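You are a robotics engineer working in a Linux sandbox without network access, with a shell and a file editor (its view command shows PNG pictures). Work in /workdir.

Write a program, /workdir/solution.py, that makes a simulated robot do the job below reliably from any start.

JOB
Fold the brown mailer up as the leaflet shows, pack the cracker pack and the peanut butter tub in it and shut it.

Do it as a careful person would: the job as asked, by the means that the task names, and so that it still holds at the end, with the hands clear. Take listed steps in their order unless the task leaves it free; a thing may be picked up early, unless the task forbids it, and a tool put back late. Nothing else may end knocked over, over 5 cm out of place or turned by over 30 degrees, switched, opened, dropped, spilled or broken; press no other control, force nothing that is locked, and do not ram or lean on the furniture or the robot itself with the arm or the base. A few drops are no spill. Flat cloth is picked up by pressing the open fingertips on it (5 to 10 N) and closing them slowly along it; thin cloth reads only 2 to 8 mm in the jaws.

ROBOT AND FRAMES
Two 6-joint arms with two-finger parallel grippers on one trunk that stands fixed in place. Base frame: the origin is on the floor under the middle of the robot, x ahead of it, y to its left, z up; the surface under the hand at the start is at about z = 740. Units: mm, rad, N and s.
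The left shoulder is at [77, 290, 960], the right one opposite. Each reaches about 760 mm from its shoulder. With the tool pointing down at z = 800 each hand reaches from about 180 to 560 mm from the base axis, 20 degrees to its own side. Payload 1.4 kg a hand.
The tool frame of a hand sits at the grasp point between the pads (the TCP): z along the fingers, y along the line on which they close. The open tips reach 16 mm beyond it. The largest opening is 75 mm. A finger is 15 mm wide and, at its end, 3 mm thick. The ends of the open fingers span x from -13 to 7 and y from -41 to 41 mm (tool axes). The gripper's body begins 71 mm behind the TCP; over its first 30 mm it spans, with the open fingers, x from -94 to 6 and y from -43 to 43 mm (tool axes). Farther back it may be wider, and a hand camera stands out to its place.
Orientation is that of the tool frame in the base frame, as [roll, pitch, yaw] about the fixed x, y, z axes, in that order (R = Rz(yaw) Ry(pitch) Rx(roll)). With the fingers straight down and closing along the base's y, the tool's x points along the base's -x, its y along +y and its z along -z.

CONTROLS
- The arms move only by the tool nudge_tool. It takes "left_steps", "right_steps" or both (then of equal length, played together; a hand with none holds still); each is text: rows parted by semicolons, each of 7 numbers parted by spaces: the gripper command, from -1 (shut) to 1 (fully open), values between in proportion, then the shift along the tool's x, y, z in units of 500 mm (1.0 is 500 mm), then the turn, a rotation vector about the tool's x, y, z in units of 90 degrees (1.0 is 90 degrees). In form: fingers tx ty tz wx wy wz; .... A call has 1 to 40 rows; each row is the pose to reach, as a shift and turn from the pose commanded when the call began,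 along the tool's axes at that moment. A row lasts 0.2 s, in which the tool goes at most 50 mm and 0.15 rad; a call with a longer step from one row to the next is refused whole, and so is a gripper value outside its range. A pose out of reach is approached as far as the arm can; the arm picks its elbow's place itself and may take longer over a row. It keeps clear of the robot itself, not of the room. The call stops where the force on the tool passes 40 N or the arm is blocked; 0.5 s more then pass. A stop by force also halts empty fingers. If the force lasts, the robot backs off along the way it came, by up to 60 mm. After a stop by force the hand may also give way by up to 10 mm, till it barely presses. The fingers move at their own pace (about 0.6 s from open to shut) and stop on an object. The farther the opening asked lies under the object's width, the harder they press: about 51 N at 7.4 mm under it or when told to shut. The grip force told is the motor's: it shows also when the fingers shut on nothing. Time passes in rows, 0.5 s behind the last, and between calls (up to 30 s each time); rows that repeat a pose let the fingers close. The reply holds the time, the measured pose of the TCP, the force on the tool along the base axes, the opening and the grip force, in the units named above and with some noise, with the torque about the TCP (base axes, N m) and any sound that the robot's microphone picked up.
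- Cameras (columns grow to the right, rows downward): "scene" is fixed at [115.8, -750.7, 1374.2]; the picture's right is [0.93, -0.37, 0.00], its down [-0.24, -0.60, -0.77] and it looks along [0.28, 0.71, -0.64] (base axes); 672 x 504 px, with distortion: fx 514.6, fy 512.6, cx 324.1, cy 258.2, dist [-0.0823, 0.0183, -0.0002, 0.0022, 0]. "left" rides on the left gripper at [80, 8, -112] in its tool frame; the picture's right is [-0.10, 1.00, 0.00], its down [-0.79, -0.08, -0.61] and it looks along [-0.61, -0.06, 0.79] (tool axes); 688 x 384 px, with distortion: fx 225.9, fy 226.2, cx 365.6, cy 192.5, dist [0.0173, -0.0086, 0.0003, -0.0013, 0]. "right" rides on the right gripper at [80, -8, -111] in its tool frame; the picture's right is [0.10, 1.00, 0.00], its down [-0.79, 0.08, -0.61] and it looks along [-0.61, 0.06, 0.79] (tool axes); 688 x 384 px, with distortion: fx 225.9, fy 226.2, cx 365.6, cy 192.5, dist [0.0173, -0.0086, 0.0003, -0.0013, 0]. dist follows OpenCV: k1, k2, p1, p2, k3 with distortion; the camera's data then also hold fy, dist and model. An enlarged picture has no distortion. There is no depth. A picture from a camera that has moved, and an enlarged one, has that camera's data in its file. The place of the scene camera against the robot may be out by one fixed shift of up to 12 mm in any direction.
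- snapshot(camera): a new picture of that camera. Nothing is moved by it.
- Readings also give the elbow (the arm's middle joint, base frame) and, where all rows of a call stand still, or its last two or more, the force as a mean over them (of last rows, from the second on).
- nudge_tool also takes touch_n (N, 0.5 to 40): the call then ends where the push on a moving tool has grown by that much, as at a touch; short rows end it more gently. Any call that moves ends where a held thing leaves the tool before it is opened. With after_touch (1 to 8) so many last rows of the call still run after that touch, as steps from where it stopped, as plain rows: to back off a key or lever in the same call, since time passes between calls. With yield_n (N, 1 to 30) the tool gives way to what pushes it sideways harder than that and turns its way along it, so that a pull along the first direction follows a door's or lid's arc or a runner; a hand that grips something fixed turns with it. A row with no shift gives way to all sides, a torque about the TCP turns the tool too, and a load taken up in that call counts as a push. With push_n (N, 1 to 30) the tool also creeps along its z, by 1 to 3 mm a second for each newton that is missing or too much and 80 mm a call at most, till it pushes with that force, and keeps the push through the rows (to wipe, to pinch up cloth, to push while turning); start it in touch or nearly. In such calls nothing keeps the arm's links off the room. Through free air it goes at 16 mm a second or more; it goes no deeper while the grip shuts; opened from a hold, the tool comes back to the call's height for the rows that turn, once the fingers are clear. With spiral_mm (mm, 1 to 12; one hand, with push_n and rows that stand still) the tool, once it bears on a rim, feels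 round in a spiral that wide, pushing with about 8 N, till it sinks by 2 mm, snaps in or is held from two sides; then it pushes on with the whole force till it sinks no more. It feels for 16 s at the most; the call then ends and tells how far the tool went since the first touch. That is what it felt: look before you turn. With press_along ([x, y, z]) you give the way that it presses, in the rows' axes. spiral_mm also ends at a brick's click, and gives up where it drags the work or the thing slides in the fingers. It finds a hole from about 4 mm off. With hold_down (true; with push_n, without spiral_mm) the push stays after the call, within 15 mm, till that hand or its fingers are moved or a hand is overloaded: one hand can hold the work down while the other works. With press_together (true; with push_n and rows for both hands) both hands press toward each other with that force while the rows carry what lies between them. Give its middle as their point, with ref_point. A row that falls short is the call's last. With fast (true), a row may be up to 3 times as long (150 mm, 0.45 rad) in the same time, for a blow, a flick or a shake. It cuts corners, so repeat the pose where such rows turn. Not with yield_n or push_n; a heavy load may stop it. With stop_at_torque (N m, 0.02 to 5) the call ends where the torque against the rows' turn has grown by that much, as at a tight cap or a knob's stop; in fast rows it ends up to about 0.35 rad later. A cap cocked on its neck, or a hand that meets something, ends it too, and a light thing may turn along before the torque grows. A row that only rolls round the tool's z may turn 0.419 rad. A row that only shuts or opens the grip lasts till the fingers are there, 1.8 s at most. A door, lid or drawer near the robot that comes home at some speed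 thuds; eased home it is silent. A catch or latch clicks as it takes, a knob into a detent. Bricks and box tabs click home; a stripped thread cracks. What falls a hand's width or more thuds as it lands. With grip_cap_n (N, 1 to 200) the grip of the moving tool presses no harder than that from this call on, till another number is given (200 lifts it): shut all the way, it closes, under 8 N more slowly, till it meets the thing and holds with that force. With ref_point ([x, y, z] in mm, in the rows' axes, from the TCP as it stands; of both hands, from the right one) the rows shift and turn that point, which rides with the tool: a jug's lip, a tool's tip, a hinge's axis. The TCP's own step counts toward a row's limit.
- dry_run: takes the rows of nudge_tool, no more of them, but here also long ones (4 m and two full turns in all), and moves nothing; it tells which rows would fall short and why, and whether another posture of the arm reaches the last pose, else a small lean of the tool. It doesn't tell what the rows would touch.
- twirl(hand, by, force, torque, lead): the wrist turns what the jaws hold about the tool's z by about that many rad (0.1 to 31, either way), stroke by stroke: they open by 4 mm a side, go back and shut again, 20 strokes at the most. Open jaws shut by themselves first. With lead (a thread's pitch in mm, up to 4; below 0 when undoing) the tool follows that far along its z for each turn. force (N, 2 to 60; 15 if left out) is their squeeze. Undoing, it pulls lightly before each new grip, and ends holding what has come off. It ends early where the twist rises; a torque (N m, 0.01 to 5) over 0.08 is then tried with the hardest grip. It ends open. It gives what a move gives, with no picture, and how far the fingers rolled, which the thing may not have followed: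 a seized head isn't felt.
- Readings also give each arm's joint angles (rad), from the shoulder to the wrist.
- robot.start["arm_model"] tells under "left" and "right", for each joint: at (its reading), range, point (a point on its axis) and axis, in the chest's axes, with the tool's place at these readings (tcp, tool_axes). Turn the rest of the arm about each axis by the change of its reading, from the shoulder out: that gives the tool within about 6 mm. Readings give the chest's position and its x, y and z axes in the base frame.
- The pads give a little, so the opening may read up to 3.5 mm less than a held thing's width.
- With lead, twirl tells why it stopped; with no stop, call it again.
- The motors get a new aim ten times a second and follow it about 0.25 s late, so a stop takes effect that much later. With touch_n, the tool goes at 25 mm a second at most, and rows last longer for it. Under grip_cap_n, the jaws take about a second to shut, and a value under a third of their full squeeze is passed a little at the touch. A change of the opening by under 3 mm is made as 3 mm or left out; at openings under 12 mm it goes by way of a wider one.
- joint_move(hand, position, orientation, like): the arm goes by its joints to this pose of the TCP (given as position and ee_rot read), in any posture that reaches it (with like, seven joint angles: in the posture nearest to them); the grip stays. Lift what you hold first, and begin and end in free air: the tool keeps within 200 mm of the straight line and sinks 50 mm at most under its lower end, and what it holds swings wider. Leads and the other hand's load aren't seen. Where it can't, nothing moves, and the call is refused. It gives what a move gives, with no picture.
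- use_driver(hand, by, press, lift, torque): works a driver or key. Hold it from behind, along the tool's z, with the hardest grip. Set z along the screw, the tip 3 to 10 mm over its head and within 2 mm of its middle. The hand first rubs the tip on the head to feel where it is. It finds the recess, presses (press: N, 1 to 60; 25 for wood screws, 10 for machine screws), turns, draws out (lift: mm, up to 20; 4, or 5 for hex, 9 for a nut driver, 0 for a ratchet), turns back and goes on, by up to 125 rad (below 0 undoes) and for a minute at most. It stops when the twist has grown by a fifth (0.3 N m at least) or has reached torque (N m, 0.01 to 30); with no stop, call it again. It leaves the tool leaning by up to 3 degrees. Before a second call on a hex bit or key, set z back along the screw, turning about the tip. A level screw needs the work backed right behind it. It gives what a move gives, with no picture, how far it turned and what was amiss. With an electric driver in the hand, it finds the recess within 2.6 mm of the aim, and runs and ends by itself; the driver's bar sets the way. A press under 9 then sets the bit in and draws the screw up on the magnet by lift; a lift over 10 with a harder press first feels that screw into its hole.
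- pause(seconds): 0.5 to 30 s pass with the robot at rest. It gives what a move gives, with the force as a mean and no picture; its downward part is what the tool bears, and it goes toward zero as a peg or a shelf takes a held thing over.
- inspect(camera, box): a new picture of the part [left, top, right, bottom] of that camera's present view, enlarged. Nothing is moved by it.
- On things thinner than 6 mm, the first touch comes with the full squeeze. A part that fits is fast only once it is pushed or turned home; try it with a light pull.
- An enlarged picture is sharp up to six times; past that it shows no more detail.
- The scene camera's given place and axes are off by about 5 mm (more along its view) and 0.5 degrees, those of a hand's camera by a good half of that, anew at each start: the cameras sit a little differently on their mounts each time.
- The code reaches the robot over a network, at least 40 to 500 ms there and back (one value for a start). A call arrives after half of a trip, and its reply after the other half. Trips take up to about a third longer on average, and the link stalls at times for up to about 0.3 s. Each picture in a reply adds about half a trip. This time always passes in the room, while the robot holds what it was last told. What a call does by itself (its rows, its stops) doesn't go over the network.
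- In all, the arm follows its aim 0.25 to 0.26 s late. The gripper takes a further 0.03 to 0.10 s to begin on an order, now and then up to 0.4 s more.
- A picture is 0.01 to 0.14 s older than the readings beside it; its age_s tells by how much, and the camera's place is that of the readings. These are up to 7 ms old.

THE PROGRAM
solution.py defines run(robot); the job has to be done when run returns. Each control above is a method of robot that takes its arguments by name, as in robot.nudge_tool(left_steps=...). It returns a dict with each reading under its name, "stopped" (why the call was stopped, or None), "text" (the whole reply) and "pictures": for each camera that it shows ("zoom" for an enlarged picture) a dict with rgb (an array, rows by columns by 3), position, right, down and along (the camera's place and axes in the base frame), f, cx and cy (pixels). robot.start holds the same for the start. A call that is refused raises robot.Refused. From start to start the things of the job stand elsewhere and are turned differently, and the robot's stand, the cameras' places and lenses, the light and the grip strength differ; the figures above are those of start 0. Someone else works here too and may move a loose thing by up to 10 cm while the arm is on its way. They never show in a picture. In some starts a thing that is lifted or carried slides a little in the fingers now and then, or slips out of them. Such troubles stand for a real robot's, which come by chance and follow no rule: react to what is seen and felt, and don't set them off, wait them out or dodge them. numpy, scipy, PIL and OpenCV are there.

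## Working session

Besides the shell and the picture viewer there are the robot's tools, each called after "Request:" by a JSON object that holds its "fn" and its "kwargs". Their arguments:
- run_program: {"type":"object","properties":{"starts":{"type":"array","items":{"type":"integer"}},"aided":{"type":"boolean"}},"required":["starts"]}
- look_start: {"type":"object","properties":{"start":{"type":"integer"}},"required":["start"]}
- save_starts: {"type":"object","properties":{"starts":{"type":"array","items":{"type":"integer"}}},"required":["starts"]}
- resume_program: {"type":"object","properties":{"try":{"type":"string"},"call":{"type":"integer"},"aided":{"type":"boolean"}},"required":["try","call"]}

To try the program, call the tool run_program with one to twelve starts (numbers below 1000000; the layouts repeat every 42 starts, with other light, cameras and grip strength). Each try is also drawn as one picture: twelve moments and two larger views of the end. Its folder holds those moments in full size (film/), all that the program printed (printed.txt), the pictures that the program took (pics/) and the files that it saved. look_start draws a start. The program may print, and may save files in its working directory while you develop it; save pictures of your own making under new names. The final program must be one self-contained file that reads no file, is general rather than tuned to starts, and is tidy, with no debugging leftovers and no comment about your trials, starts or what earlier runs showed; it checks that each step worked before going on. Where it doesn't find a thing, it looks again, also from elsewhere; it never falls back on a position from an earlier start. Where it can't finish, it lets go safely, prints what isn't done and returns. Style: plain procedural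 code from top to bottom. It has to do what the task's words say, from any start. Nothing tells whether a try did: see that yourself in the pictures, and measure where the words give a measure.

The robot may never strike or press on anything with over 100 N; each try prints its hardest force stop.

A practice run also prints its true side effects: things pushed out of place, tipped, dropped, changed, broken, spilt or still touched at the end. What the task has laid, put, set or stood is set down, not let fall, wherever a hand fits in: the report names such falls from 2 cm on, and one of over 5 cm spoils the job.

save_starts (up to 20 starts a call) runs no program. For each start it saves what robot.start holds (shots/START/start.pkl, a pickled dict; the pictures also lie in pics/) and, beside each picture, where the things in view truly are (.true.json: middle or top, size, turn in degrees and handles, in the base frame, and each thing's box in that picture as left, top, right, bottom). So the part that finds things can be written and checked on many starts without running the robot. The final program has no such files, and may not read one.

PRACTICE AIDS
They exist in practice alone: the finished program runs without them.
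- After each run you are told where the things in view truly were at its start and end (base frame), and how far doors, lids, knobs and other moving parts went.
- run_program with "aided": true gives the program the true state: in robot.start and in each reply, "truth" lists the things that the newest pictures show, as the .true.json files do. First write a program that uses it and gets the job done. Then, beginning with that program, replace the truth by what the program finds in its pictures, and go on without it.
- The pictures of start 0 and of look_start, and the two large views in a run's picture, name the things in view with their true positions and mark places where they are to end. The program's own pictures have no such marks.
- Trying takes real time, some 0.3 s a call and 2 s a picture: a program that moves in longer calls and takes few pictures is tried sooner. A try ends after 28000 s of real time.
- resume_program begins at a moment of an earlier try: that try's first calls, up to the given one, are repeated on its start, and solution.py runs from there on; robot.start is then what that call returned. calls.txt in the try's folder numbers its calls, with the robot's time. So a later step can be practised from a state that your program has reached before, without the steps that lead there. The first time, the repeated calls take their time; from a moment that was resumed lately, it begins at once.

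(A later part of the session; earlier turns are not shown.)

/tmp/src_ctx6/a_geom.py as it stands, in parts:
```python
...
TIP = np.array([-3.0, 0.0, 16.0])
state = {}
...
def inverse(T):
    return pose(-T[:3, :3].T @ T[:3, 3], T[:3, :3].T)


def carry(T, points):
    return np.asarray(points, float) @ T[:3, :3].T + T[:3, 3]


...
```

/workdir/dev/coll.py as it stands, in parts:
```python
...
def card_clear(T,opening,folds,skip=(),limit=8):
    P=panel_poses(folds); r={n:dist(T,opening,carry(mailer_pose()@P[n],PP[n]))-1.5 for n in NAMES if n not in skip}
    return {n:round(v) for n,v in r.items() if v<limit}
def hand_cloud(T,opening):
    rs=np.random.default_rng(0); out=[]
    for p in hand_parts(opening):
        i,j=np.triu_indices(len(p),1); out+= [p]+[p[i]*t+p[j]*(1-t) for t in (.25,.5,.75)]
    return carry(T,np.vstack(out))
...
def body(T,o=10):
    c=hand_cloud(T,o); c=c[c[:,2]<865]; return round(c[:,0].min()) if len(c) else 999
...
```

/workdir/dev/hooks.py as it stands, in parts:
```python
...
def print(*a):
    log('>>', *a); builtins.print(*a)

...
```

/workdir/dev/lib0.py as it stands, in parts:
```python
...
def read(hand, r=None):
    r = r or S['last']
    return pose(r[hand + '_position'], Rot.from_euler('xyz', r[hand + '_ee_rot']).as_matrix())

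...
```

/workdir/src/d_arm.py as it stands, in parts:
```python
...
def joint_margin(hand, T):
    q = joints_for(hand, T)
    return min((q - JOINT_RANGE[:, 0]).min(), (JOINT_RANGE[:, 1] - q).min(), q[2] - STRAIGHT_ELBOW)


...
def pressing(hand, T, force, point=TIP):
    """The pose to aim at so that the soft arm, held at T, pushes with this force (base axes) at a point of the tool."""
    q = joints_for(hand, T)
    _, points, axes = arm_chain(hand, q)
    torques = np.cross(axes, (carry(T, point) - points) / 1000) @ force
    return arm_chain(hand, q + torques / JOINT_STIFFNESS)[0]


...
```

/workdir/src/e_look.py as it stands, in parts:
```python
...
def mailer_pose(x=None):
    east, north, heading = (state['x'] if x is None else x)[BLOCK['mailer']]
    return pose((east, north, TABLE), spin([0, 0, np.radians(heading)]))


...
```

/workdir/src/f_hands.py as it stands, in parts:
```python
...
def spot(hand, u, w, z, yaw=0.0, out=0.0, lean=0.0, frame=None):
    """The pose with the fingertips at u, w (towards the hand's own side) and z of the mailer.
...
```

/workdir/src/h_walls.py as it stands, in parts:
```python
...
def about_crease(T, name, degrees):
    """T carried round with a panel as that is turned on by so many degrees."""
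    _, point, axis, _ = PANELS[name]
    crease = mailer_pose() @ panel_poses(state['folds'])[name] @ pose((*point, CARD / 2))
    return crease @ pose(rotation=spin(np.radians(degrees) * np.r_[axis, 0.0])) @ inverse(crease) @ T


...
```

```bash
cd /workdir; for s in 18 6; do echo "=== $s"; cut -c1-190 runs/069_start$s/log.txt; done
```

```text
=== 18
== find_blank  t=2 c3 box [443  67  39]  
    look c6 lr ok [0.52, 0.52, 0.52] 3s err [-4.6  1.7  0. ] 
== survey  t=9 c6 box [443  67  39]  
    good c8 cracke find_good<clear_away [-8.4  0.7 -0. ] true [ 488. -254.  749.  137.]
    good c10 cracke pick_up<clear_away [-3.4  7.3  0.8] true [ 488. -254.  749.  137.]
  pick_up cracker pack c15 box [443  67  39]  
  put_down cracker pack c19 box [443  67  39]  
    good c21 cracke find_good<clear_away [-5.1  1.5  1.5] true [ 419. -392.  749.  -90.]
== clear_away cracker pack t=39 c21 box [443  67  39]  
    good c23 peanut find_good<clear_away [-15.    0.7   0. ] true [482. 360. 752. -60.]
== clear_away peanut butter tub t=42 c23 box [443  67  39]  
  slide_mailer  c28 box [399  14  19]  
    look c31 lr ok [0.24, 0.72] 2s err [-4.4  2.1  0.8] 
    look c34 lr ok [0.57, 0.57, 0.57] 2s err [-5.5  2.   0.7] 
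  slide_mailer  c39 box [399   2   9]  
    look c42 lr ok [0.66] 1s err [-1.6 -0.4  0.3] 
  slide_mailer  c47 box [399   1   5]  
    look c50 lr ok [0.57, 0.57, 0.57] 2s err [-2.2 -1.4 -0.3] 
== square_blank  t=87 c50 box [399   1   5]  
  prise left left back ear c59 box [398   1   5]  lbe=20
    look c62 lr ok [0.57, 0.57, 0.57] 2s err [-2.3 -1.2  0. ] lbe=21(20)
  push_over left c68 box [398   1   5]  lbe=96
    look c72 lr ok [0.59] 1s err [-2.5 -1.2  0. ] lbe=96(96)
== fold_back_ear left t=151 c72 box [398   1   5]  lbe=96
  prise right right back ear c81 box [397   0   5]  rbe=20
    look c84 lr ok [0.61] 0s err [-1.7 -1.5 -0.3] rbe=21(20)
  push_over right c90 box [397   0   5]  rbe=96
    look c94 lr ok [0.62] 1s err [-1.8 -1.4 -0.3] rbe=96(96)
== fold_back_ear right t=211 c94 box [397   0   5]  lbe=95 rbe=96
== make_room_in_front  t=211 c94 box [397   0   5]  lbe=95 rbe=96
  STOP 101 prise<prise_up in row 26 (right hand): the force on the tool passed its limit at 40 N (
  LIMIT 102 right [0.65, 1.54, 0.53, 1.62, 1.19, -1.22] prise 928
  LIMIT 103 right [0.67, 1.25, 0.8, 1.56, 1.18, -1.02] set_grip 570
  LIMIT 104 right [0.67, 1.23, 0.83, 1.72, 1.19, -1.11] prise 930
  prise right front c104 box [448  40   6]  F=11
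    look c109 lr ok [0.05, 0.7] 2s err [-2.7 -2.9 -0.1] F=11(11)
  STOP 116 prise<prise_up in row 20 (right hand): the force on the tool passed its limit at 40 N (
  LIMIT 117 right [0.66, 1.62, 0.41, 1.8, 1.2, -1.19] prise 928
  LIMIT 118 right [0.72, 1.28, 0.71, 1.56, 1.33, -0.99] set_grip 570
  REACH 119 prise<prise_up right hand out of reach, approached as far as the arm can: row 2 (row 2: joint 4 at its end (1 is at the shoulder); short by 11.0 mm and 0.035 rad)
  REACH 121 prise<prise_up right hand out of reach, approached as far as the arm can: row 9 (row 9: the arm would meet the other arm; short by 7.0 mm and 0.105 rad)
  LIMIT 121 right [0.67, 1.46, 0.38, 1.95, 1.2, -1.13] prise 930
  prise right front c121 box [473  62   5]  F=15
    look c126 lr ok [0.35, 0.7] 2s err [-0.8 -3.6 -0.7] F=15(15)
  push_over right c133 box [476  62   6]  F=93 lfe=-42 rfe=-42
    look c137 lr ok [0.72] 1s err [-0.8 -4.2 -0.5] F=95(93) lfe=-42(-42) rfe=-42(-42)
== fold_front_wall  t=320 c137 box [476  62   6]  F=93 lfe=-42 lbe=95 rfe=-42 rbe=96
  hold_front_wall right c141 box [479  59   3]  F=82
    look c150 lr ok [0.73] 1s err [-1.4 -3.9  0.1] F=82(82) lfe=91(91)
== fold_front_ear left t=352 c150 box [478  60   3]  F=82 lfe=91 lbe=95 rfe=-40 rbe=95
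  hold_front_wall left c154 box [483  65   7]  
    look c163 lr ok [0.74] 1s err [-1.4 -4.7 -0.5] F=82(82) rfe=93(92)
== fold_front_ear right t=383 c163 box [482  65   7]  F=82 lfe=90 lbe=94 rfe=92 rbe=95
  LIMIT 165 right [0.45, 1.32, 0.38, 1.08, 1.62, 0.34] take_back_ear 1053
  LIMIT 166 right [0.46, 1.36, 0.38, 1.27, 1.62, 0.34] settle 581
  LIMIT 167 right [0.47, 1.35, 0.38, 1.27, 1.62, 0.35] settle 581
  LIMIT 168 right [0.47, 1.35, 0.38, 1.28, 1.62, 0.35] settle 581
  LIMIT 169 right [0.47, 1.35, 0.38, 1.28, 1.62, 0.35] set_grip 570
  take_back_ear right -> False c169 box [482  65   7]  rbe=89
  LIMIT 170 right [0.47, 1.36, 0.38, 1.28, 1.62, 0.35] let_go 837
  LIMIT 171 right [0.47, 1.36, 0.38, 1.28, 1.62, 0.35] set_grip 570
  LIMIT 172 right [0.47, 1.33, 0.38, 1.31, 1.62, 0.35] leave_back_ear 1060
  leave_back_ear right c172 box [482  65   7]  
    look c175 lr ok [0.75] 0s err [-1.  -4.7 -0.5] 
  LIMIT 177 right [0.45, 1.32, 0.38, 1.08, 1.62, 0.34] take_back_ear 1053
  LIMIT 178 right [0.46, 1.36, 0.38, 1.27, 1.62, 0.34] settle 581
  LIMIT 179 right [0.46, 1.35, 0.38, 1.28, 1.62, 0.35] settle 581
  LIMIT 180 right [0.47, 1.34, 0.38, 1.29, 1.62, 0.35] settle 581
  LIMIT 181 right [0.47, 1.34, 0.38, 1.29, 1.62, 0.35] set_grip 570
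  take_back_ear right -> False c181 box [482  65   7]  
  LIMIT 182 right [0.47, 1.32, 0.43, 1.26, 1.62, 0.35] let_go 837
  LIMIT 183 right [0.47, 1.32, 0.43, 1.26, 1.62, 0.35] set_grip 570
  LIMIT 184 right [0.47, 1.29, 0.38, 1.35, 1.62, 0.35] leave_back_ear 1060
  leave_back_ear right c184 box [482  65   7]  
    look c187 lr ok [0.75] 0s err [-0.8 -5.  -0.6] 
  LIMIT 189 right [0.45, 1.32, 0.38, 1.08, 1.62, 0.34] take_back_ear 1053
  LIMIT 190 right [0.46, 1.36, 0.38, 1.27, 1.62, 0.34] settle 581
  LIMIT 191 right [0.46, 1.35, 0.38, 1.27, 1.62, 0.35] settle 581
  LIMIT 192 right [0.47, 1.35, 0.38, 1.28, 1.62, 0.35] settle 581
  LIMIT 193 right [0.47, 1.35, 0.38, 1.28, 1.62, 0.35] set_grip 570
  take_back_ear right -> False c193 box [482  65   7]  
  LIMIT 194 right [0.47, 1.35, 0.38, 1.28, 1.61, 0.35] let_go 837
  LIMIT 195 right [0.47, 1.35, 0.38, 1.28, 1.61, 0.35] set_grip 570
  LIMIT 196 right [0.47, 1.32, 0.38, 1.31, 1.61, 0.35] leave_back_ear 1060
  leave_back_ear right c196 box [482  65   7]  
    look c199 lr ok [0.75] 0s err [-0.8 -5.2 -0.6] 
>> Not done: the back wall could not be taken hold of
=== 6
== find_blank  t=3 c3 box [390  78  -9]  
    look c6 lr ok [0.62] 1s err [ 9.2  1.  -1.6] 
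== survey  t=10 c6 box [390  78  -9]  
    good c8 cracke find_good<clear_away [ 0.4 -4.5 -3.6] true [ 444. -242.  749.   -5.]
    good c10 cracke pick_up<clear_away [-0.7  0.2 -2. ] true [ 444. -242.  749.   -5.]
  pick_up cracker pack c15 box [390  78  -9]  
  put_down cracker pack c19 box [390  78  -9]  
    good c21 cracke find_good<clear_away [-5.3 -3.9 -1.2] true [ 425. -391.  749.   92.]
== clear_away cracker pack t=37 c21 box [390  78  -9]  
    good c23 peanut find_good<clear_away [ 7.1 -2.6  0. ] true [ 437.  383.  752. -126.]
== clear_away peanut butter tub t=40 c23 box [390  78  -9]  
  slide_mailer  c28 box [366  17   0]  
    look c31 lr ok [0.69] 1s err [ 5.9 -4.  -1.8] 
    look c34 lr ok [0.55, 0.55, 0.55] 2s err [ 4.8 -4.6 -1.4] 
  slide_mailer  c39 box [365   7   2]  
    look c42 lr ok [0.7] 1s err [ 6.  -6.6 -2.6] 
    look c45 lr ok [0.58] 0s err [ 5.7 -6.4 -2.5] 
== square_blank  t=75 c45 box [365   7   2]  
  prise left left back ear c54 box [364   7   2]  lbe=17
    look c57 lr ok [0.6] 0s err [ 5.  -5.7 -2.1] lbe=18(17)
  push_over left c63 box [364   7   2]  lbe=95
    look c67 lr ok [0.61] 1s err [ 5.1 -5.9 -2.1] lbe=96(95)
== fold_back_ear left t=135 c67 box [364   7   2]  lbe=95
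  prise right right back ear c77 box [363   8   2]  rbe=20
    look c80 lr ok [0.62] 0s err [ 5.1 -6.  -2.2] rbe=20(20)
  push_over right c86 box [363   8   2]  rbe=96
    look c90 lr ok [0.63] 1s err [ 5.  -5.7 -2.2] rbe=96(96)
== fold_back_ear right t=197 c90 box [363   8   2]  lbe=95 rbe=96
== make_room_in_front  t=197 c90 box [363   8   2]  lbe=95 rbe=96
  STOP 97 prise<prise_up in row 20 (right hand): the force on the tool passed its limit at 40 N (
  LIMIT 99 right [0.71, 1.21, 0.98, 1.54, 1.1, -0.98] set_grip 570
  LIMIT 100 right [0.71, 1.11, 1.08, 1.56, 1.11, -1.0] prise 930
  prise right front c100 box [372  12   1]  F=9
    look c105 lr ok [0.65] 0s err [ 5.4 -6.2 -1.9] F=9(9)
  STOP 111 prise<prise_up in row 20 (right hand): the force on the tool passed its limit at 40 N (
  LIMIT 113 right [0.71, 1.18, 1.01, 1.54, 1.11, -0.98] set_grip 570
  LIMIT 114 right [0.7, 1.15, 1.0, 1.6, 1.11, -1.0] prise 930
  prise right front c114 box [379  16   0]  F=25
    look c119 lr ok [0.69] 0s err [ 5.3 -7.  -2. ] F=24(25)
  push_over right c126 box [381  15   1]  F=93 lfe=-42 rfe=-42
    look c130 lr ok [0.72] 1s err [ 5.7 -6.5 -2.2] F=94(93) lfe=-42(-42) rfe=-42(-42)
== fold_front_wall  t=295 c130 box [381  15   1]  F=93 lfe=-42 lbe=94 rfe=-42 rbe=96
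  hold_front_wall right c134 box [388  11  -3]  F=83
    look c143 lr ok [0.74] 1s err [ 4.6 -6.5 -1.3] F=82(83) lfe=91(91)
== fold_front_ear left t=327 c143 box [386  12  -2]  F=83 lfe=91 lbe=94 rfe=-41 rbe=95
  hold_front_wall left c147 box [388  16   1]  
    look c156 lr ok [0.76] 1s err [ 5.1 -7.  -2.2] F=81(82) rfe=92(92)
== fold_front_ear right t=360 c156 box [389  17   2]  F=82 lfe=91 lbe=94 rfe=92 rbe=95
  take_back_ear right -> True c162 box [389  16   2]  rbe=90
  turn_back_wall right c163 box [384  17   1]  B=51
  lift_back_wall  c163 box [384  17   1]  
    look c165 l ok [0.76] 1s err [ 4.8 -8.7 -2. ] L=-4(0) rbe=93(89) F=77(82)!! B=52(51)
  take_back_ear left -> True c169 box [383  17   1]  lbe=90
  leave_back_ear right c172 box [383  17   0]  
  turn_back_wall left c174 box [383  17   0]  B=84
    look c176 r ok [0.78] 1s err [ 6.1 -6.9 -1.7] B=84(84)
== hold_back_wall  t=399 c176 box [383  17   0]  F=82 B=84 lfe=91 lbe=90 rfe=92 rbe=89
  raise_side right c181 box [382  18   0]  rfe=94 rbe=97 ro=91 rt=10 ri=7
  break_top_crease right c184 box [377  21  -3]  lbe=93 rfe=103 rbe=115 rt=41 ri=2
  STOP 186 roll_inner_wall<roll_side in row 37 (right hand): the held thing left the tool; the commanded pose
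  roll_inner_wall right c187 box [378  22  -2]  rfe=90 rbe=90 ro=89 rt=74 ri=98
  SOUND 192 heard: click, click
  seat_tabs right -> True c192 box [378  23  -2]  rt=80 ri=100
  leave_side_wall right c195 box [378  23  -2]  
== roll_side right t=458 c195 box [378  23  -2]  F=82 B=85 lfe=91 lbe=93 rfe=90 rbe=90 ro=90 rt=80 ri=100
    look c198 r ok [0.75] 0s err [ 7.  -8.4 -2.8] lbe=89(93)
  hold_side_wall right c202 box [378  23  -2]  
  leave_back_ear left c205 box [378  23  -2]  F=88
    look c208 l ok [0.71] 1s err [ 6.1 -7.6 -2. ] F=79(88)!! lfe=87(91)
== change_holder  t=479 c208 box [378  23  -2]  F=88 B=85 lfe=91 lbe=93 rfe=90 rbe=90 ro=90 rt=80 ri=101
  raise_side left c213 box [379  22  -2]  lo=90 lt=10 li=7
  break_top_crease left c216 box [378  22  -2]  lbe=91 lo=89 lt=52 li=6
  roll_inner_wall left c218 box [379  21  -2]  lo=90 lt=77 li=92
  STOP 220 set_grip<seat_tabs in row 3 (left hand): the held thing left the tool; the commanded pose i
  SOUND 223 heard: click, click
  seat_tabs left -> True c223 box [379  21  -2]  lt=81 li=100
  leave_side_wall left c226 box [379  21  -2]  
== roll_side left t=529 c226 box [379  21  -2]  F=89 B=86 lfe=90 lbe=90 lo=90 lt=80 li=99 rfe=90 rbe=90 ro=90 rt=80 ri=101
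== leave_side_wall right t=535 c229 box [379  22  -3]  F=89 B=86 lfe=90 lbe=90 lo=90 lt=81 li=99 rfe=90 rbe=90 ro=90 rt=79 ri=100
    look c234 lr ok [0.73] 1s err [ 4.6 -8.  -1.1] lbe=94(90) F=78(89)!! lfe=85(90)
== measure  t=539 c234 box [379  22  -3]  F=89 B=86 lfe=90 lbe=90 lo=90 lt=81 li=99 rfe=90 rbe=90 ro=90 rt=79 ri=100
    good c237 cracke pick_up<pack_good [-5.1 -9.7 -1. ] true [ 425. -391.  749.   92.]
  pick_up cracker pack c242 box [379  22  -3]  B=89
    look c244 r ok [0.44, 0.73] 1s err [ 9.2 -6.6 -1.5] lbe=94(90) lfe=85(90) rfe=86(90) rt=83(79) lt=77(81)
    good c245 cracke pack_good [ 3.5 -8.6 -2.2] true [378.  -2. 845.  87.]
  put_down cracker pack c249 box [401  34  -4]  L=-2
    good c250 cracke pack_good [ 3.2 -7.5 -1.8] true [397.   3. 752.  86.]
== pack_good cracker pack t=567 c250 box [401  34  -4]  F=89 B=89 lfe=90 lbe=90 lo=90 lt=81 li=99 rfe=90 rbe=90 ro=90 rt=79 ri=100
    good c253 peanut pick_up<pack_good [15.2 -7.3  0. ] true [ 437.  383.  752. -126.]
    good c264 peanut pick_up<pack_good [14.  -7.3  0. ] true [ 344.  377.  752. -121.]
    good c266 peanut pick_up<pack_good [14.  -7.2  0. ] true [ 344.  377.  752. -121.]
  pick_up peanut butter tub c271 box [401  34  -4]  
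  REACH 272 pack_good left hand out of reach, approached as far as the arm can: row 12 (row 12: the arm would meet the other arm; short by 14.0 mm and 0.0 rad)
    look c273 l ok [0.59] 0s err [ -4.7 -16.5   4.4] lbe=94(90) lfe=85(90) rfe=86(90) rt=83(79) lo=81(90)!!
    good c274 peanut pack_good [ 10.6 -10.8   0. ] true [ 380.  217.  838. -119.]
  REACH 275 pack_good left hand out of reach, approached as far as the arm can: row 1 (row 1: the arm would meet the other arm; short by 14.0 mm and 0.0 rad)
  REACH 276 put_down<pack_good left hand out of reach, approached as far as the arm can: row 1 (row 1: the arm would meet the other arm; short by 7.0 mm and 0.0 rad)
  SOUND 277 heard: thud
  REACH 278 put_down<pack_good left hand out of reach, approached as far as the arm can: row 1 (row 1: the arm would meet the other arm; short by 13.0 mm and 0.0 rad)
  put_down peanut butter tub c278 box [401  34  -4]  
    good c279 peanut pack_good NONE true [ 377.  218.  752. -119.]
    good c282 peanut find_good<pack_good [ 6.1 -3.8  0. ] true [ 377.  218.  752. -119.]
  REACH 284 pick_up<pack_good left hand out of reach, approached as far as the arm can: row 5 (row 5: the arm would meet the other arm; short by 20.0 mm and 0.087 rad)
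    good c286 peanut pick_up<pack_good [10.9 -7.   0. ] true [ 377.  218.  752. -119.]
  pick_up peanut butter tub c291 box [405  32  -7]  
  REACH 292 pack_good left hand out of reach, approached as far as the arm can: row 14 (row 14: the arm would meet the other arm; short by 14.0 mm and 0.0 rad)
    look c293 l ok [0.58, 0.76] 1s err [  5.5 -11.6  -0.3] lbe=94(90) lfe=86(90) rfe=86(90) lt=77(81)
    good c294 peanut pack_good [11.8 -3.8  0. ] true [ 381.  215.  828. -116.]
  REACH 295 pack_good left hand out of reach, approached as far as the arm can: row 1 (row 1: the arm would meet the other arm; short by 14.0 mm and 0.017 rad)
  REACH 296 put_down<pack_good left hand out of reach, approached as far as the arm can: row 1 (row 1: the arm would meet the other arm; short by 8.0 mm and 0.0 rad)
  REACH 298 put_down<pack_good left hand out of reach, approached as far as the arm can: row 1 (row 1: the arm would meet the other arm; short by 14.0 mm and 0.017 rad)
  put_down peanut butter tub c298 box [405  32  -7]  
    good c299 peanut pack_good NONE true [ 385.  214.  752. -115.]
    good c302 peanut find_good<pack_good [ 4.7 -3.6  0. ] true [ 385.  214.  752. -115.]
  REACH 304 pick_up<pack_good left hand out of reach, approached as far as the arm can: row 4 (row 4: the arm would meet the other arm; short by 17.0 mm and 0.052 rad)
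    good c306 peanut pick_up<pack_good [10.8 -7.1  0. ] true [ 385.  214.  752. -115.]
  pick_up peanut butter tub c311 box [408  30  -9]  F=91
  REACH 312 pack_good left hand out of reach, approached as far as the arm can: row 15 (row 15: the arm would meet the other arm; short by 12.0 mm and 0.0 rad)
    look c313 l ok [0.68] 0s err [ 2.4 -9.3  1.5] lbe=94(90) rfe=86(90) B=85(90) ri=95(100)!! lt=77(81)
    good c314 peanut pack_good [14.2 -8.6  0. ] true [ 421.  208.  841. -123.]
  REACH 315 pack_good left hand out of reach, approached as far as the arm can: row 1 (row 1: the arm would meet the other arm; short by 14.0 mm and 0.0 rad)
  REACH 316 put_down<pack_good left hand out of reach, approached as far as the arm can: row 1 (row 1: the arm would meet the other arm; short by 8.0 mm and 0.0 rad)
  SOUND 317 heard: thud
  REACH 318 put_down<pack_good left hand out of reach, approached as far as the arm can: row 1 (row 1: the arm would meet the other arm; short by 13.0 mm and 0.0 rad)
  put_down peanut butter tub c318 box [408  30  -9]  
    good c319 peanut pack_good NONE true [ 395.  217.  752. -123.]
    good c322 peanut find_good<pack_good [ 5.2 -4.1  0. ] true [ 395.  217.  752. -123.]
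  REACH 324 pick_up<pack_good left hand out of reach, approached as far as the arm can: row 4 (row 4: the arm would meet the other arm; short by 4.0 mm and 0.017 rad)
    good c326 peanut pick_up<pack_good [11.2 -8.   0. ] true [ 395.  217.  752. -123.]
  pick_up peanut butter tub c331 box [413  29 -11]  
  REACH 332 pack_good left hand out of reach, approached as far as the arm can: row 15 (row 15: the arm would meet the other arm; short by 10.0 mm and 0.0 rad)
    look c333 l ok [0.68] 0s err [-2.8 -8.7  3.3] lbe=94(90) rfe=86(90) B=82(90)!! ro=93(90) ri=92(100)!! lo=85(90) lt=78(81)
    good c334 peanut pack_good [12.3 -7.7  0. ] true [ 421.  210.  840. -130.]
  REACH 335 pack_good left hand out of reach, approached as far as the arm can: row 1 (row 1: the arm would meet the other arm; short by 14.0 mm and 0.0 rad)
  REACH 336 put_down<pack_good left hand out of reach, approached as far as the arm can: row 1 (row 1: the arm would meet the other arm; short by 8.0 mm and 0.0 rad)
  REACH 338 put_down<pack_good left hand out of reach, approached as far as the arm can: row 1 (row 1: the arm would meet the other arm; short by 13.0 mm and 0.0 rad)
  put_down peanut butter tub c338 box [413  29 -11]  
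    good c339 peanut pack_good NONE true [ 407.  215.  752. -131.]
    good c342 peanut find_good<pack_good [ 4.3 -4.9  0. ] true [ 407.  215.  752. -131.]
>> Not done: the peanut butter tub could not be packed
```

```bash
cd /workdir; ls runs/069_start6 | grep -v -E '^(view|look|fit|good|mark)_' ; awk '/^#9[3-9] |^#100 /{p=1} /^#101 /{p=0} p' runs/069_start6/texts.txt | grep -v -E 'left_|chest|elbow' | cut -c1-330; cat dev/coll.py; sed -n 1,60p dev/draw.py
```

```text
calls.txt
film
film.png
log.txt
pics
printed.txt
solution.py
texts.txt
trace.pkl
#93 nudge_tool settle<prise
time: 203.3
right_position: [260.6, -39.9, 766.5]
right_ee_rot: [-3.103, 0.018, -1.543]
right_wrist_force: [-0.7, 0.1, 1.5]
right_wrist_torque: [-0.04, 0.02, -0.02]
right_opening: 74.7
right_grip_force: 0.1
right_joint angles: [1.0, 0.6, 0.0, 1.951, 0.555, 1.592, -0.597]
right joints allow a turn about the tool's z of: [2.793, -0.349]
#94 nudge_tool settle<prise
time: 204.3
right_position: [260.5, -40.6, 766.4]
right_ee_rot: [-3.105, 0.016, -1.543]
right_wrist_force: [-0.1, -0.1, 0.8]
right_wrist_torque: [0.02, 0.02, 0.0]
right_opening: 74.7
right_grip_force: 0.1
right_joint angles: [1.0, 0.6, 0.0, 1.955, 0.553, 1.592, -0.599]
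right joints allow a turn about the tool's z of: [2.793, -0.349]
#95 nudge_tool prise<prise_up
time: 207.1
right_position: [258.4, -40.7, 757.8]
right_ee_rot: [-3.11, 0.016, -1.541]
right_wrist_force: [-0.6, 0.3, 18.9]
right_wrist_torque: [0.01, -0.58, 0.01]
right_opening: 74.6
right_grip_force: 0.0
right_joint angles: [1.004, 0.621, 0.0, 1.962, 0.527, 1.588, -0.597]
right joints allow a turn about the tool's z of: [0.873, 0.0]
#96 nudge_tool set_grip<prise
time: 213.7
right_position: [259.0, -40.3, 758.1]
right_ee_rot: [-3.107, 0.01, -1.541]
right_wrist_force: [-1.2, -1.6, 18.8]
right_mean force: [-1.18, -1.01, 17.65]
right_wrist_torque: [0.07, -0.42, 0.01]
right_opening: 70.8
right_grip_force: 7.4
right_joint angles: [1.005, 0.625, 0.0, 1.957, 0.532, 1.593, -0.595]
right joints allow a turn about the tool's z of: [0.873, -0.175]
#97 nudge_tool prise<prise_up
time: 218.6
right_position: [292.6, -33.7, 775.3]
right_ee_rot: [2.409, 0.012, -1.569]
right_wrist_force: [5.8, 4.7, -3.4]
right_wrist_torque: [0.51, -0.62, 0.09]
right_opening: 50.6
right_grip_force: 0.1
right_joint angles: [0.731, 1.218, 0.0, 0.958, 1.552, 1.1, -0.99]
right joints allow a turn about the tool's z of: [0.0, -1.047]
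stops so far: 1, the hardest at 40 N
stopped in row 20 (right hand): the force on the tool passed its limit at 40 N (the readings are from after the stop); the commanded pose is now the measured one
#98 nudge_tool prise<prise_up
time: 219.5
right_position: [291.9, -36.7, 774.0]
right_ee_rot: [2.4, 0.014, -1.559]
right_wrist_force: [1.1, 0.2, 0.7]
right_wrist_torque: [-0.02, 0.07, -0.05]
right_opening: 47.3
right_grip_force: 0.1
right_joint angles: [0.73, 1.218, 0.0, 0.97, 1.552, 1.103, -1.007]
left joints allow a turn about the tool's z of: [1.745, -2.443]
stops so far: 1, the hardest at 40 N
#99 nudge_tool set_grip<prise
time: 221.3
right_position: [288.6, -34.9, 782.0]
right_ee_rot: [2.396, 0.017, -1.576]
right_wrist_force: [-3.0, -2.2, 4.7]
right_mean force: [-1.8, -0.57, 4.23]
right_wrist_torque: [0.08, -0.17, -0.04]
right_opening: 74.6
right_grip_force: 0.0
right_joint angles: [0.731, 1.19, 0.0, 0.991, 1.55, 1.087, -0.991]
right joints allow a turn about the tool's z of: [0.349, -1.047]
stops so far: 1, the hardest at 40 N
#100 nudge_tool prise<prise_up
time: 223.9
right_position: [260.8, -46.5, 852.9]
right_ee_rot: [-3.11, 0.016, -1.518]
right_wrist_force: [4.6, 5.3, -1.1]
right_wrist_torque: [0.0, 0.06, 0.07]
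right_opening: 75.0
right_grip_force: 0.1
right_joint angles: [0.99, 0.4, 0.0, 1.859, 0.852, 1.587, -0.634]
right joints allow a turn about the tool's z of: [2.793, -1.396]
stops so far: 1, the hardest at 40 N
import sys; sys.path.insert(0,'/workdir/dev')
from draw import *
g=lib('z'); globals().update({k:v for k,v in g.items() if not k.startswith('__')})
state['x']=np.r_[ARM_MEAN,ARM_MEAN,np.zeros(6),370,0,0]; state['folds']={}
def panel_points(step=3):
    out={}
    for k,n in enumerate(NAMES):
        I,J=np.nonzero(SHEET[::2*step,::2*step]==k+1); p=np.c_[J*step-160,I*step-275,np.full(len(I),1.5)]
        out[n]=np.vstack([p,RIM_POINT[RIM_PANEL==k]+(0,0,1.5)])
    return out
PP=panel_points()
def hulls(opening): return [ConvexHull(p,qhull_options='QJ').equations for p in hand_parts(opening)]
def dist(T,opening,pts):
    q=carry(inverse(T),pts); return min((q@h[:,:3].T+h[:,3]).max(1).min() for h in hulls(opening))
def card_clear(T,opening,folds,skip=(),limit=8):
    P=panel_poses(folds); r={n:dist(T,opening,carry(mailer_pose()@P[n],PP[n]))-1.5 for n in NAMES if n not in skip}
    return {n:round(v) for n,v in r.items() if v<limit}
def hand_cloud(T,opening):
    rs=np.random.default_rng(0); out=[]
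    for p in hand_parts(opening):
        i,j=np.triu_indices(len(p),1); out+= [p]+[p[i]*t+p[j]*(1-t) for t in (.25,.5,.75)]
    return carry(T,np.vstack(out))
def hands_clear(A,B,oa=10,ob=10): return round(min(dist(A,oa,hand_cloud(B,ob)),dist(B,ob,hand_cloud(A,oa))))
def low(T,o=10): return round(hand_cloud(T,o)[:,2].min()-740)
def body(T,o=10):
    c=hand_cloud(T,o); c=c[c[:,2]<865]; return round(c[:,0].min()) if len(c) else 999
TRAY={'front':88,'back':87,'lid':-2}
for h in HANDS: TRAY.update({h+' front ear':90,h+' back ear':90,h+' outer':90,h+' top':81,h+' inner':99})
def pic(scenes,views='rfq',centre=(30,0,120),scale=.7):
    ims=[];lab=[]
    for name,folds,tools,op in scenes:
        F=faces_of(mailer_pose(),folds,tools,op)
        for v in views: ims.append(render(F,*VIEWS[v],carry(mailer_pose(),centre),scale)); lab.append('%s %s'%(name,v))
    sheet(ims,len(views) if len(views)>1 else 3,labels=lab)
"""python3 dev/draw.py RUN call[,call..] [views]  -> /tmp/a.png (true state from several sides)"""
import sys; sys.path.insert(0,'/workdir/dev')
from tools import *
from scipy.spatial import ConvexHull
g=lib('f'); globals().update({k:v for k,v in g.items() if not k.startswith('__')})
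VIEWS={'r':(-90,8),'l':(90,8),'f':(180,12),'t':(180,89.9),'q':(-135,30),'p':(135,30),'b':(-40,30)}
def faces_of(T,folds,tools,openings,goods=()):
    F=[]; P=panel_poses(folds)
    for k,n in enumerate(NAMES):
        o=np.array(PANELS[n][3],float); A=T@P[n]
        lo,hi=carry(A,np.c_[o,np.zeros(len(o))]),carry(A,np.c_[o,np.full(len(o),3.)])
        tint=np.array([0,0,0]) if ' ' not in n else np.array([0,35,0]) if 'ear' in n else np.array([0,0,70]) if 'wing' in n else np.array([25,0,0])
        F+=[(lo,np.array([190,120,50])+tint),(hi,np.array([200,185,160])+tint)]+[(np.array([lo[i-1],lo[i],hi[i],hi[i-1]]),np.array([70,40,10])) for i in range(len(o))]
    def solid(p,c):
        h=ConvexHull(p,qhull_options='QJ'); F.extend((p[s],np.array(c)) for s in h.simplices)
    for h,A in tools.items():
        for p in hand_parts(openings[h]): solid(carry(A,p),(90,130,220) if h=='left' else (220,90,90))
    for p,c in goods: solid(p,c)
    return F
def render(F,az,el,centre,scale=.85,size=(420,300)):
    az,el=np.radians([az,el]); d=np.array([np.cos(az)*np.cos(el),np.sin(az)*np.cos(el),np.sin(el)])
    r=np.array([-np.sin(az),np.cos(az),0]); up=np.cross(d,r); W,H=size[0]*2,size[1]*2
    im=np.full((H,W,3),245,np.uint8); Z=np.full((H,W),-1e9,np.float32); I=np.zeros((H,W),np.int32)
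    for k,(p,c) in enumerate(F):
        q=np.c_[(p-centre)@r*scale*2+W/2,-(p-centre)@up*scale*2+H/2,(p-centre)@d]
        n=np.cross(p-p[0],np.roll(p,-1,0)-p[0]).sum(0); n/=np.linalg.norm(n)+1e-9
        if abs(n@d)<2e-3: continue
        x0,y0=np.clip(q[:,:2].min(0).astype(int),0,(W,H)); x1,y1=np.clip(q[:,:2].max(0).astype(int)+2,0,(W,H))
        if x1<=x0 or y1<=y0: continue
        m=np.zeros((y1-y0,x1-x0),np.uint8); cv2.fillPoly(m,[np.int32((q[:,:2]-(x0,y0))*8)],1,shift=3)
        a=np.linalg.lstsq(np.c_[q[:,:2],np.ones(len(q))],q[:,2],rcond=None)[0]
        z=np.clip(a[0]*np.arange(x0,x1)[None]+a[1]*np.arange(y0,y1)[:,None]+a[2],q[:,2].min(),q[:,2].max())
        w=(m>0)&(z>Z[y0:y1,x0:x1]); Z[y0:y1,x0:x1][w]=z[w]
        im[y0:y1,x0:x1][w]=np.clip(c*(.6+.45*abs(n@(.6*d+.5*up+.3*r))),0,255)
    return cv2.resize(im,size,interpolation=cv2.INTER_AREA)
PIV={'front':(-66.5,0),'back':(66.5,0),'lid':(135.5,0),'flap':(264,0)}
for h,s in SIDE.items(): PIV.update({h+' outer':(0,s*108.3),h+' top':(0,s*177.3),h+' inner':(0,s*184.1),h+' front ear':(-101,s*105),h+' back ear':(101,s*105)})
def true_scene(truth,fresh):
    folds={n:truth[n]['now'] for n in NAMES[1:] if n in truth}; m=truth['brown mailer']
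    T=pose((*m['centre'][:2],740),turn('z',m['yaw']+90))
    if m.get('tilt') or 'brown mailer' not in fresh:
        P=panel_poses(folds); ns=[n for n in PIV if n in fresh]
        if len(ns)>=4:
            a=np.array([carry(P[n],(*PIV[n],1.5)) for n in ns]); b=np.array([truth[n]['pivot'] for n in ns])
            R=Rotation.align_vectors(b-b.mean(0),a-a.mean(0))[0].as_matrix(); T=pose(b.mean(0)-R@a.mean(0),R)
    goods=[]
    for n,c in (('cracker pack',(30,60,160)),('peanut butter tub',(240,140,20))):
        if n in truth:
            t=truth[n]; s=np.array(t['size'])/2
            p=np.array([(a,b,z) for a in(-1,1) for b in(-1,1) for z in(-1,1)] if 'pack' in n else [(np.cos(a),np.sin(a),z) for a in np.arange(12)*np.pi/6 for z in(-1,1)])*s
            goods.append((carry(pose(t['centre'],turn('z',t['yaw'])),p),c))
    return T,folds,goods
def read_trace(run):
    out={}; f=open(glob.glob('/workdir/runs/%s*/trace.pkl'%run)[0],'rb')
    while True:
        try: t=pickle.load(f); out[t[0]]=t
        except EOFError: return out
if __name__=='__main__':
    tr=read_trace(sys.argv[1]); views=sys.argv[3] if len(sys.argv)>3 else 'rq'; scale=float(sys.argv[4]) if len(sys.argv)>4 else .8; ims=[];lab=[]
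    for c in map(int,sys.argv[2].split(',')):
```

```bash
cd /workdir; grep -n -A14 '^def slide_mailer' runs/069_start8/solution.py 2>/dev/null | head -30; awk '/^#2[6-9] |^#30 /{p=1} /^#31 /{p=0} p' runs/069_start8/texts.txt | grep -v -E 'chest|elbow|joint|torque|grip|opening' | cut -c1-230
```

```text
881:def slide_mailer(goal):
882-    """Drags the blank to goal (x, y, turn) under both hands' fingertips, which turn along with it."""
883-    frames = [pose((x, y, TABLE), turn('z', heading)) for x, y, heading in np.linspace(mailer_place(), goal, 6)]
884-    paths = {hand: [within_reach(hand, spot(hand, 0, 140, CARD, 35, 0, 0, frame)) for frame in frames] for hand in HANDS}
885-    move({hand: (within_reach(hand, raised(path[0], 60)), 0) for hand, path in paths.items()})
886-    press_down({hand: path[0] for hand, path in paths.items()}, 4)
887-    pulls = {hand: carry(path[-1], TIP) - carry(path[-2], TIP) for hand, path in paths.items()}
888-    move({hand: [pressing(hand, T, 2.4 * pulls[hand] / (np.linalg.norm(pulls[hand]) + 0.5) - (0, 0, 4)) for T in path[1:]]
889-          for hand, path in paths.items()}, step=12)
890-    left, right = (carry(tool(hand), TIP)[:2] for hand in HANDS)
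891-    lift_off(HANDS, 60)
892-    forget_mailer((*(left + right) / 2, np.degrees(np.arctan2(right[0] - left[0], left[1] - right[1]))), (7, 7, 4))
893-
894-
895-def square_blank():
#26 nudge_tool slide_mailer<square_blank
time: 47.6
left_position: [522.6, -51.9, 838.3]
left_ee_rot: [2.918, 0.372, 1.883]
left_wrist_force: [-10.3, 7.8, -0.6]
right_position: [353.5, -279.9, 823.9]
right_ee_rot: [-3.103, -0.002, 3.107]
right_wrist_force: [-5.4, -1.2, 0.5]
#27 nudge_tool press_down<slide_mailer
time: 48.8
left_position: [518.7, -51.2, 793.4]
left_ee_rot: [2.953, 0.321, 1.894]
left_wrist_force: [-10.4, 9.1, 0.5]
right_position: [355.8, -279.7, 782.1]
right_ee_rot: [-3.102, 0.003, 3.107]
right_wrist_force: [-1.2, 0.6, 1.9]
#28 nudge_tool press_down<slide_mailer
time: 51.4
left_position: [514.9, -50.0, 767.1]
left_ee_rot: [2.965, 0.305, 1.896]
left_wrist_force: [-8.7, 8.4, 3.6]
right_position: [353.3, -280.0, 759.2]
right_ee_rot: [-3.098, 0.0, 3.105]
right_wrist_force: [-0.2, 0.1, 0.4]
#29 nudge_tool slide_mailer<square_blank
time: 56.4
left_position: [391.2, 141.4, 757.2]
left_ee_rot: [-3.133, -0.019, 2.55]
left_wrist_force: [3.4, -1.6, -3.5]
right_position: [408.6, -134.7, 759.3]
right_ee_rot: [-3.126, 0.028, -2.545]
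right_wrist_force: [-1.0, -0.9, 1.1]
#30 nudge_tool lift_off<slide_mailer
time: 58.1
left_position: [388.1, 141.9, 815.8]
left_ee_rot: [-3.131, -0.028, 2.55]
left_wrist_force: [-0.9, 1.0, -1.5]
right_position: [407.0, -136.0, 818.4]
right_ee_rot: [-3.124, 0.021, -2.545]
right_wrist_force: [-0.6, -0.7, -2.3]
```

```bash
cd /workdir; awk '/^#8[6-9] |^#9[0-2] /{p=1} /^#93 /{p=0} p' runs/069_start0/texts.txt | grep -v -E 'left_|chest|elbow|allow' | cut -c1-230; python3 dev/draw.py 069_start0 90,91,94 rq 0.7
```

```text
#86 nudge_tool take_back_ear<lift_back_wall
time: 174.2
right_position: [380.1, -117.4, 854.1]
right_ee_rot: [3.119, -0.209, 3.14]
right_wrist_force: [-5.1, -1.9, 0.1]
right_wrist_torque: [0.09, -0.06, 0.04]
right_opening: 36.3
right_grip_force: 0.0
right_joint angles: [0.422, 0.784, 0.0, 1.297, 1.244, 1.464, 0.417]
#87 nudge_tool take_back_ear<lift_back_wall
time: 175.8
right_position: [381.3, -118.1, 795.8]
right_ee_rot: [3.119, -0.209, 3.136]
right_wrist_force: [-3.2, -0.7, 1.3]
right_wrist_torque: [-0.04, 0.02, -0.02]
right_opening: 36.3
right_grip_force: 0.0
right_joint angles: [0.419, 0.873, 0.0, 1.379, 1.072, 1.464, 0.417]
#88 nudge_tool settle<take_back_ear
time: 176.6
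right_position: [380.2, -117.0, 793.8]
right_ee_rot: [3.119, -0.211, 3.14]
right_wrist_force: [-4.3, -2.0, 1.3]
right_wrist_torque: [-0.04, 0.0, 0.05]
right_opening: 36.3
right_grip_force: 0.1
right_joint angles: [0.422, 0.874, 0.0, 1.384, 1.066, 1.463, 0.417]
#89 nudge_tool settle<take_back_ear
time: 177.4
right_position: [380.5, -118.5, 793.0]
right_ee_rot: [3.119, -0.211, 3.136]
right_wrist_force: [1.0, 1.1, 0.0]
right_wrist_torque: [0.0, 0.01, -0.03]
right_opening: 36.3
right_grip_force: 0.1
right_joint angles: [0.419, 0.874, 0.0, 1.388, 1.063, 1.464, 0.415]
#90 nudge_tool set_grip<take_back_ear
time: 179.4
right_position: [380.2, -119.0, 792.4]
right_ee_rot: [3.123, -0.213, 3.136]
right_wrist_force: [-0.1, 0.9, 1.3]
right_mean force: [-0.3, 0.01, 0.46]
right_wrist_torque: [-0.01, -0.05, -0.03]
right_opening: 2.1
right_grip_force: 51.4
right_joint angles: [0.419, 0.878, 0.0, 1.388, 1.063, 1.466, 0.415]
#91 nudge_tool turn_back_wall<lift_back_wall
time: 185.2
right_position: [380.7, -116.5, 793.2]
right_ee_rot: [-3.112, 0.864, -3.101]
right_wrist_force: [-3.2, 0.0, 11.0]
right_wrist_torque: [-0.04, 0.59, 0.09]
right_opening: 2.1
right_grip_force: 51.4
right_joint angles: [0.693, 0.358, 0.0, 2.496, -0.447, 2.077, 0.468]
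#92 nudge_tool let_go<leave_back_ear
time: 186.7
right_position: [380.8, -115.4, 794.2]
right_ee_rot: [-3.113, 0.868, -3.1]
right_wrist_force: [-0.4, 1.2, 3.6]
right_wrist_torque: [-0.07, 0.36, -0.01]
right_opening: 2.1
right_grip_force: 51.1
right_joint angles: [0.695, 0.356, 0.0, 2.496, -0.447, 2.079, 0.466]
```

View /tmp/a.png

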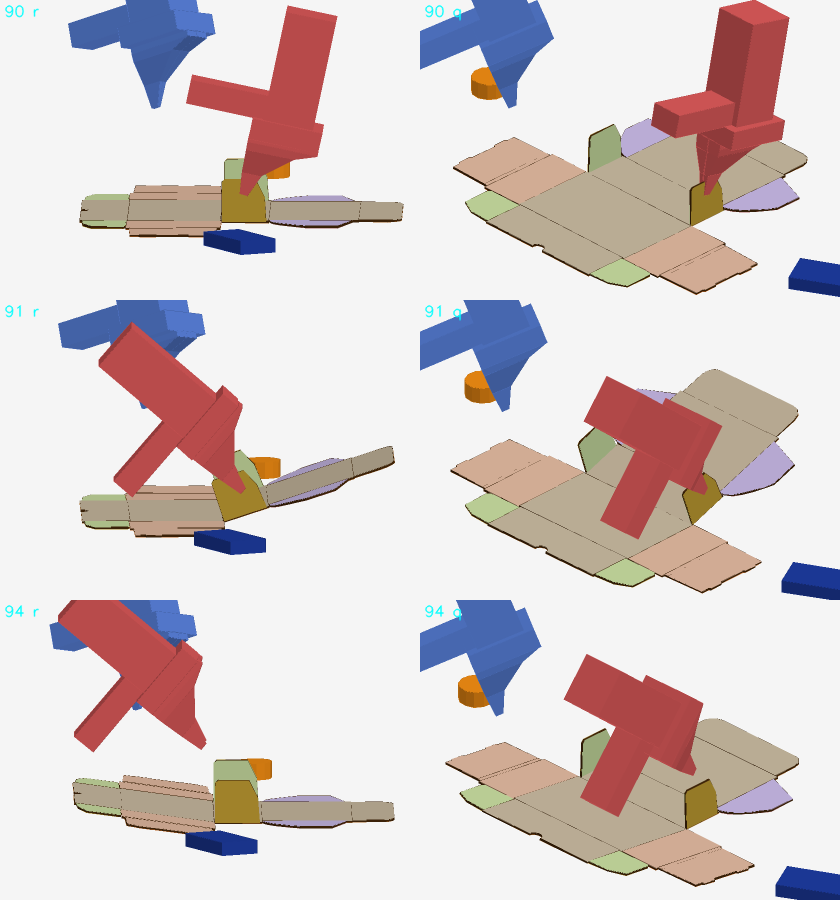

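View /workdir/start0/pics/000_scene.png

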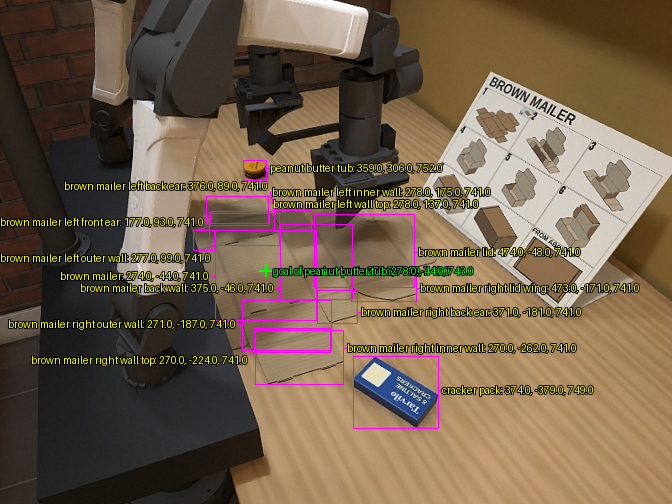

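```bash
cd /workdir; grep -h -o 'grip_force: [0-9.]*' runs/069_start*/texts.txt | awk '{printf "%d\n",$2}' | sort -n | uniq -c | tail -8 | tr '\n' ';'; for s in 0 6 8 18; do grep -h -o 'grip_force: [0-9.]*' runs/069_start$s/texts.txt | awk '{print $2}' | sort -n | tail -1; done; cat > /tmp/t1.py <<'E'
exec(open('/workdir/dev/coll.py').read())
for x in (340,370,410,430):
  state['x'][66:]=(x,0,0); state['folds']={'left back ear':92,'right back ear':92}
  for out,w in ((0,50),(15,50),(25,50),(30,50),(25,80),(25,20),(35,50)):
    A=spot('right',-101,w,1.5,90,out,2.2); row=[]
    for a in (0,30,40,50,55,60):
        T=about_crease(A,'front',a); thumb=TIP+(0,39,0)
        th=min((TIP+(0,39,0),TIP-(0,39,0)),key=lambda p: np.linalg.norm(carry(inverse(mailer_pose())@A,p)[:2]))
        P=pressing('right',T,(0,0,-18),th)
        c=hand_cloud(T,70); far=c[np.linalg.norm(c-carry(T,TIP),axis=1)>60]
        row.append('%.2f/%.2f/%d'%(joint_margin('right',T),joint_margin('right',P),far[:,2].min()-740))
    print(x,out,w,' '.join(row),'body',body(A,75),card_clear(T,70,{**state['folds'],'front':a},('front','floor'),15))
E
python3 /tmp/t1.py
```

```text
      1 43;     87 45;    112 46;     38 49;     42 50;      5 51;      4 59;      8 60;51.4
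50.7
39.1
60.3
340 0 50 1.00/0.97/41 0.48/0.64/34 0.26/0.48/28 0.01/0.29/22 -0.14/0.17/18 -0.29/0.04/15 body 175 {}
340 15 50 0.74/0.69/37 0.74/0.83/31 0.50/0.66/25 0.24/0.47/19 0.10/0.36/16 -0.05/0.25/13 body 175 {}
340 25 50 0.58/0.53/33 0.90/0.96/27 0.67/0.79/22 0.41/0.60/17 0.26/0.49/14 0.12/0.38/11 body 175 {'right outer': 13}
340 30 50 0.51/0.46/31 0.84/0.95/25 0.75/0.86/20 0.49/0.67/15 0.35/0.56/12 0.20/0.44/9 body 175 {'right outer': 10}
340 25 80 0.49/0.45/33 0.90/0.96/27 0.65/0.79/22 0.39/0.60/17 0.26/0.50/14 0.12/0.39/11 body 175 {'right front ear': 14, 'right outer': 6}
340 25 20 0.68/0.63/33 0.90/0.96/27 0.69/0.79/22 0.42/0.59/17 0.27/0.48/14 0.11/0.36/11 body 175 {}
340 35 50 0.44/0.39/28 0.78/0.87/23 0.69/0.87/18 0.59/0.74/13 0.44/0.63/11 0.29/0.52/8 body 175 {'right outer': 7}
370 0 50 1.01/1.02/41 0.40/0.56/34 0.15/0.38/28 -0.14/0.15/22 -0.32/-0.00/18 -0.54/-0.20/15 body 205 {}
370 15 50 0.83/0.78/37 0.65/0.74/31 0.39/0.56/25 0.11/0.35/19 -0.04/0.23/16 -0.21/0.09/13 body 205 {}
370 25 50 0.68/0.62/33 0.82/0.87/27 0.56/0.69/22 0.28/0.48/17 0.13/0.37/14 -0.03/0.24/11 body 205 {'right outer': 13}
370 30 50 0.61/0.55/31 0.85/0.94/25 0.65/0.75/20 0.36/0.55/15 0.21/0.43/12 0.06/0.31/9 body 205 {'right outer': 10}
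370 25 80 0.59/0.54/33 0.80/0.87/27 0.54/0.69/22 0.27/0.49/17 0.13/0.38/14 -0.02/0.26/11 body 205 {'right front ear': 14, 'right outer': 6}
370 25 20 0.77/0.72/33 0.83/0.86/27 0.57/0.68/22 0.28/0.47/17 0.12/0.34/14 -0.05/0.20/11 body 205 {}
370 35 50 0.54/0.49/28 0.78/0.93/23 0.70/0.83/18 0.45/0.62/13 0.30/0.51/11 0.15/0.38/8 body 205 {'right outer': 7}
410 0 50 0.95/0.95/41 0.27/0.43/34 -0.03/0.20/28 -0.42/-0.14/22 -0.49/-0.21/18 -0.56/-0.28/15 body 245 {}
410 15 50 0.96/0.91/37 0.52/0.62/31 0.23/0.41/25 -0.10/0.15/19 -0.31/-0.04/16 -0.49/-0.20/13 body 245 {}
410 25 50 0.81/0.76/33 0.68/0.74/27 0.40/0.54/22 0.09/0.30/17 -0.09/0.16/14 -0.30/-0.02/11 body 245 {'right outer': 13}
410 30 50 0.75/0.69/31 0.77/0.81/25 0.49/0.61/20 0.18/0.38/15 0.01/0.24/12 -0.18/0.09/9 body 245 {'right outer': 10}
410 25 80 0.74/0.68/33 0.67/0.75/27 0.39/0.55/22 0.10/0.32/17 -0.07/0.19/14 -0.25/0.05/11 body 245 {'right front ear': 14, 'right outer': 6}
410 25 20 0.90/0.85/33 0.68/0.73/27 0.40/0.53/22 0.07/0.27/17 -0.12/0.11/14 -0.40/-0.14/11 body 245 {}
410 35 50 0.69/0.63/28 0.78/0.88/23 0.58/0.68/18 0.27/0.45/13 0.11/0.32/11 -0.07/0.18/8 body 245 {'right outer': 7}
430 0 50 0.92/0.91/41 0.19/0.36/34 -0.16/0.07/28 -0.43/-0.18/22 -0.50/-0.25/18 -0.56/-0.31/15 body 265 {}
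430 15 50 1.03/0.98/37 0.44/0.55/31 0.14/0.32/25 -0.26/-0.01/19 -0.43/-0.17/16 -0.50/-0.24/13 body 265 {}
430 25 50 0.89/0.83/33 0.61/0.68/27 0.32/0.46/22 -0.02/0.19/17 -0.24/0.01/14 -0.45/-0.19/11 body 265 {'right outer': 13}
430 30 50 0.82/0.77/31 0.69/0.74/25 0.40/0.53/20 0.07/0.27/15 -0.12/0.12/12 -0.37/-0.10/9 body 265 {'right outer': 10}
430 25 80 0.81/0.76/33 0.60/0.68/27 0.31/0.47/22 -0.01/0.22/17 -0.19/0.07/14 -0.45/-0.15/11 body 265 {'right front ear': 14, 'right outer': 6}
430 25 20 0.97/0.92/33 0.61/0.66/27 0.31/0.44/22 -0.06/0.14/17 -0.34/-0.10/14 -0.42/-0.19/11 body 265 {}
430 35 50 0.77/0.71/28 0.78/0.81/23 0.49/0.60/18 0.17/0.35/13 -0.01/0.21/11 -0.21/0.04/8 body 265 {'right outer': 7}
```

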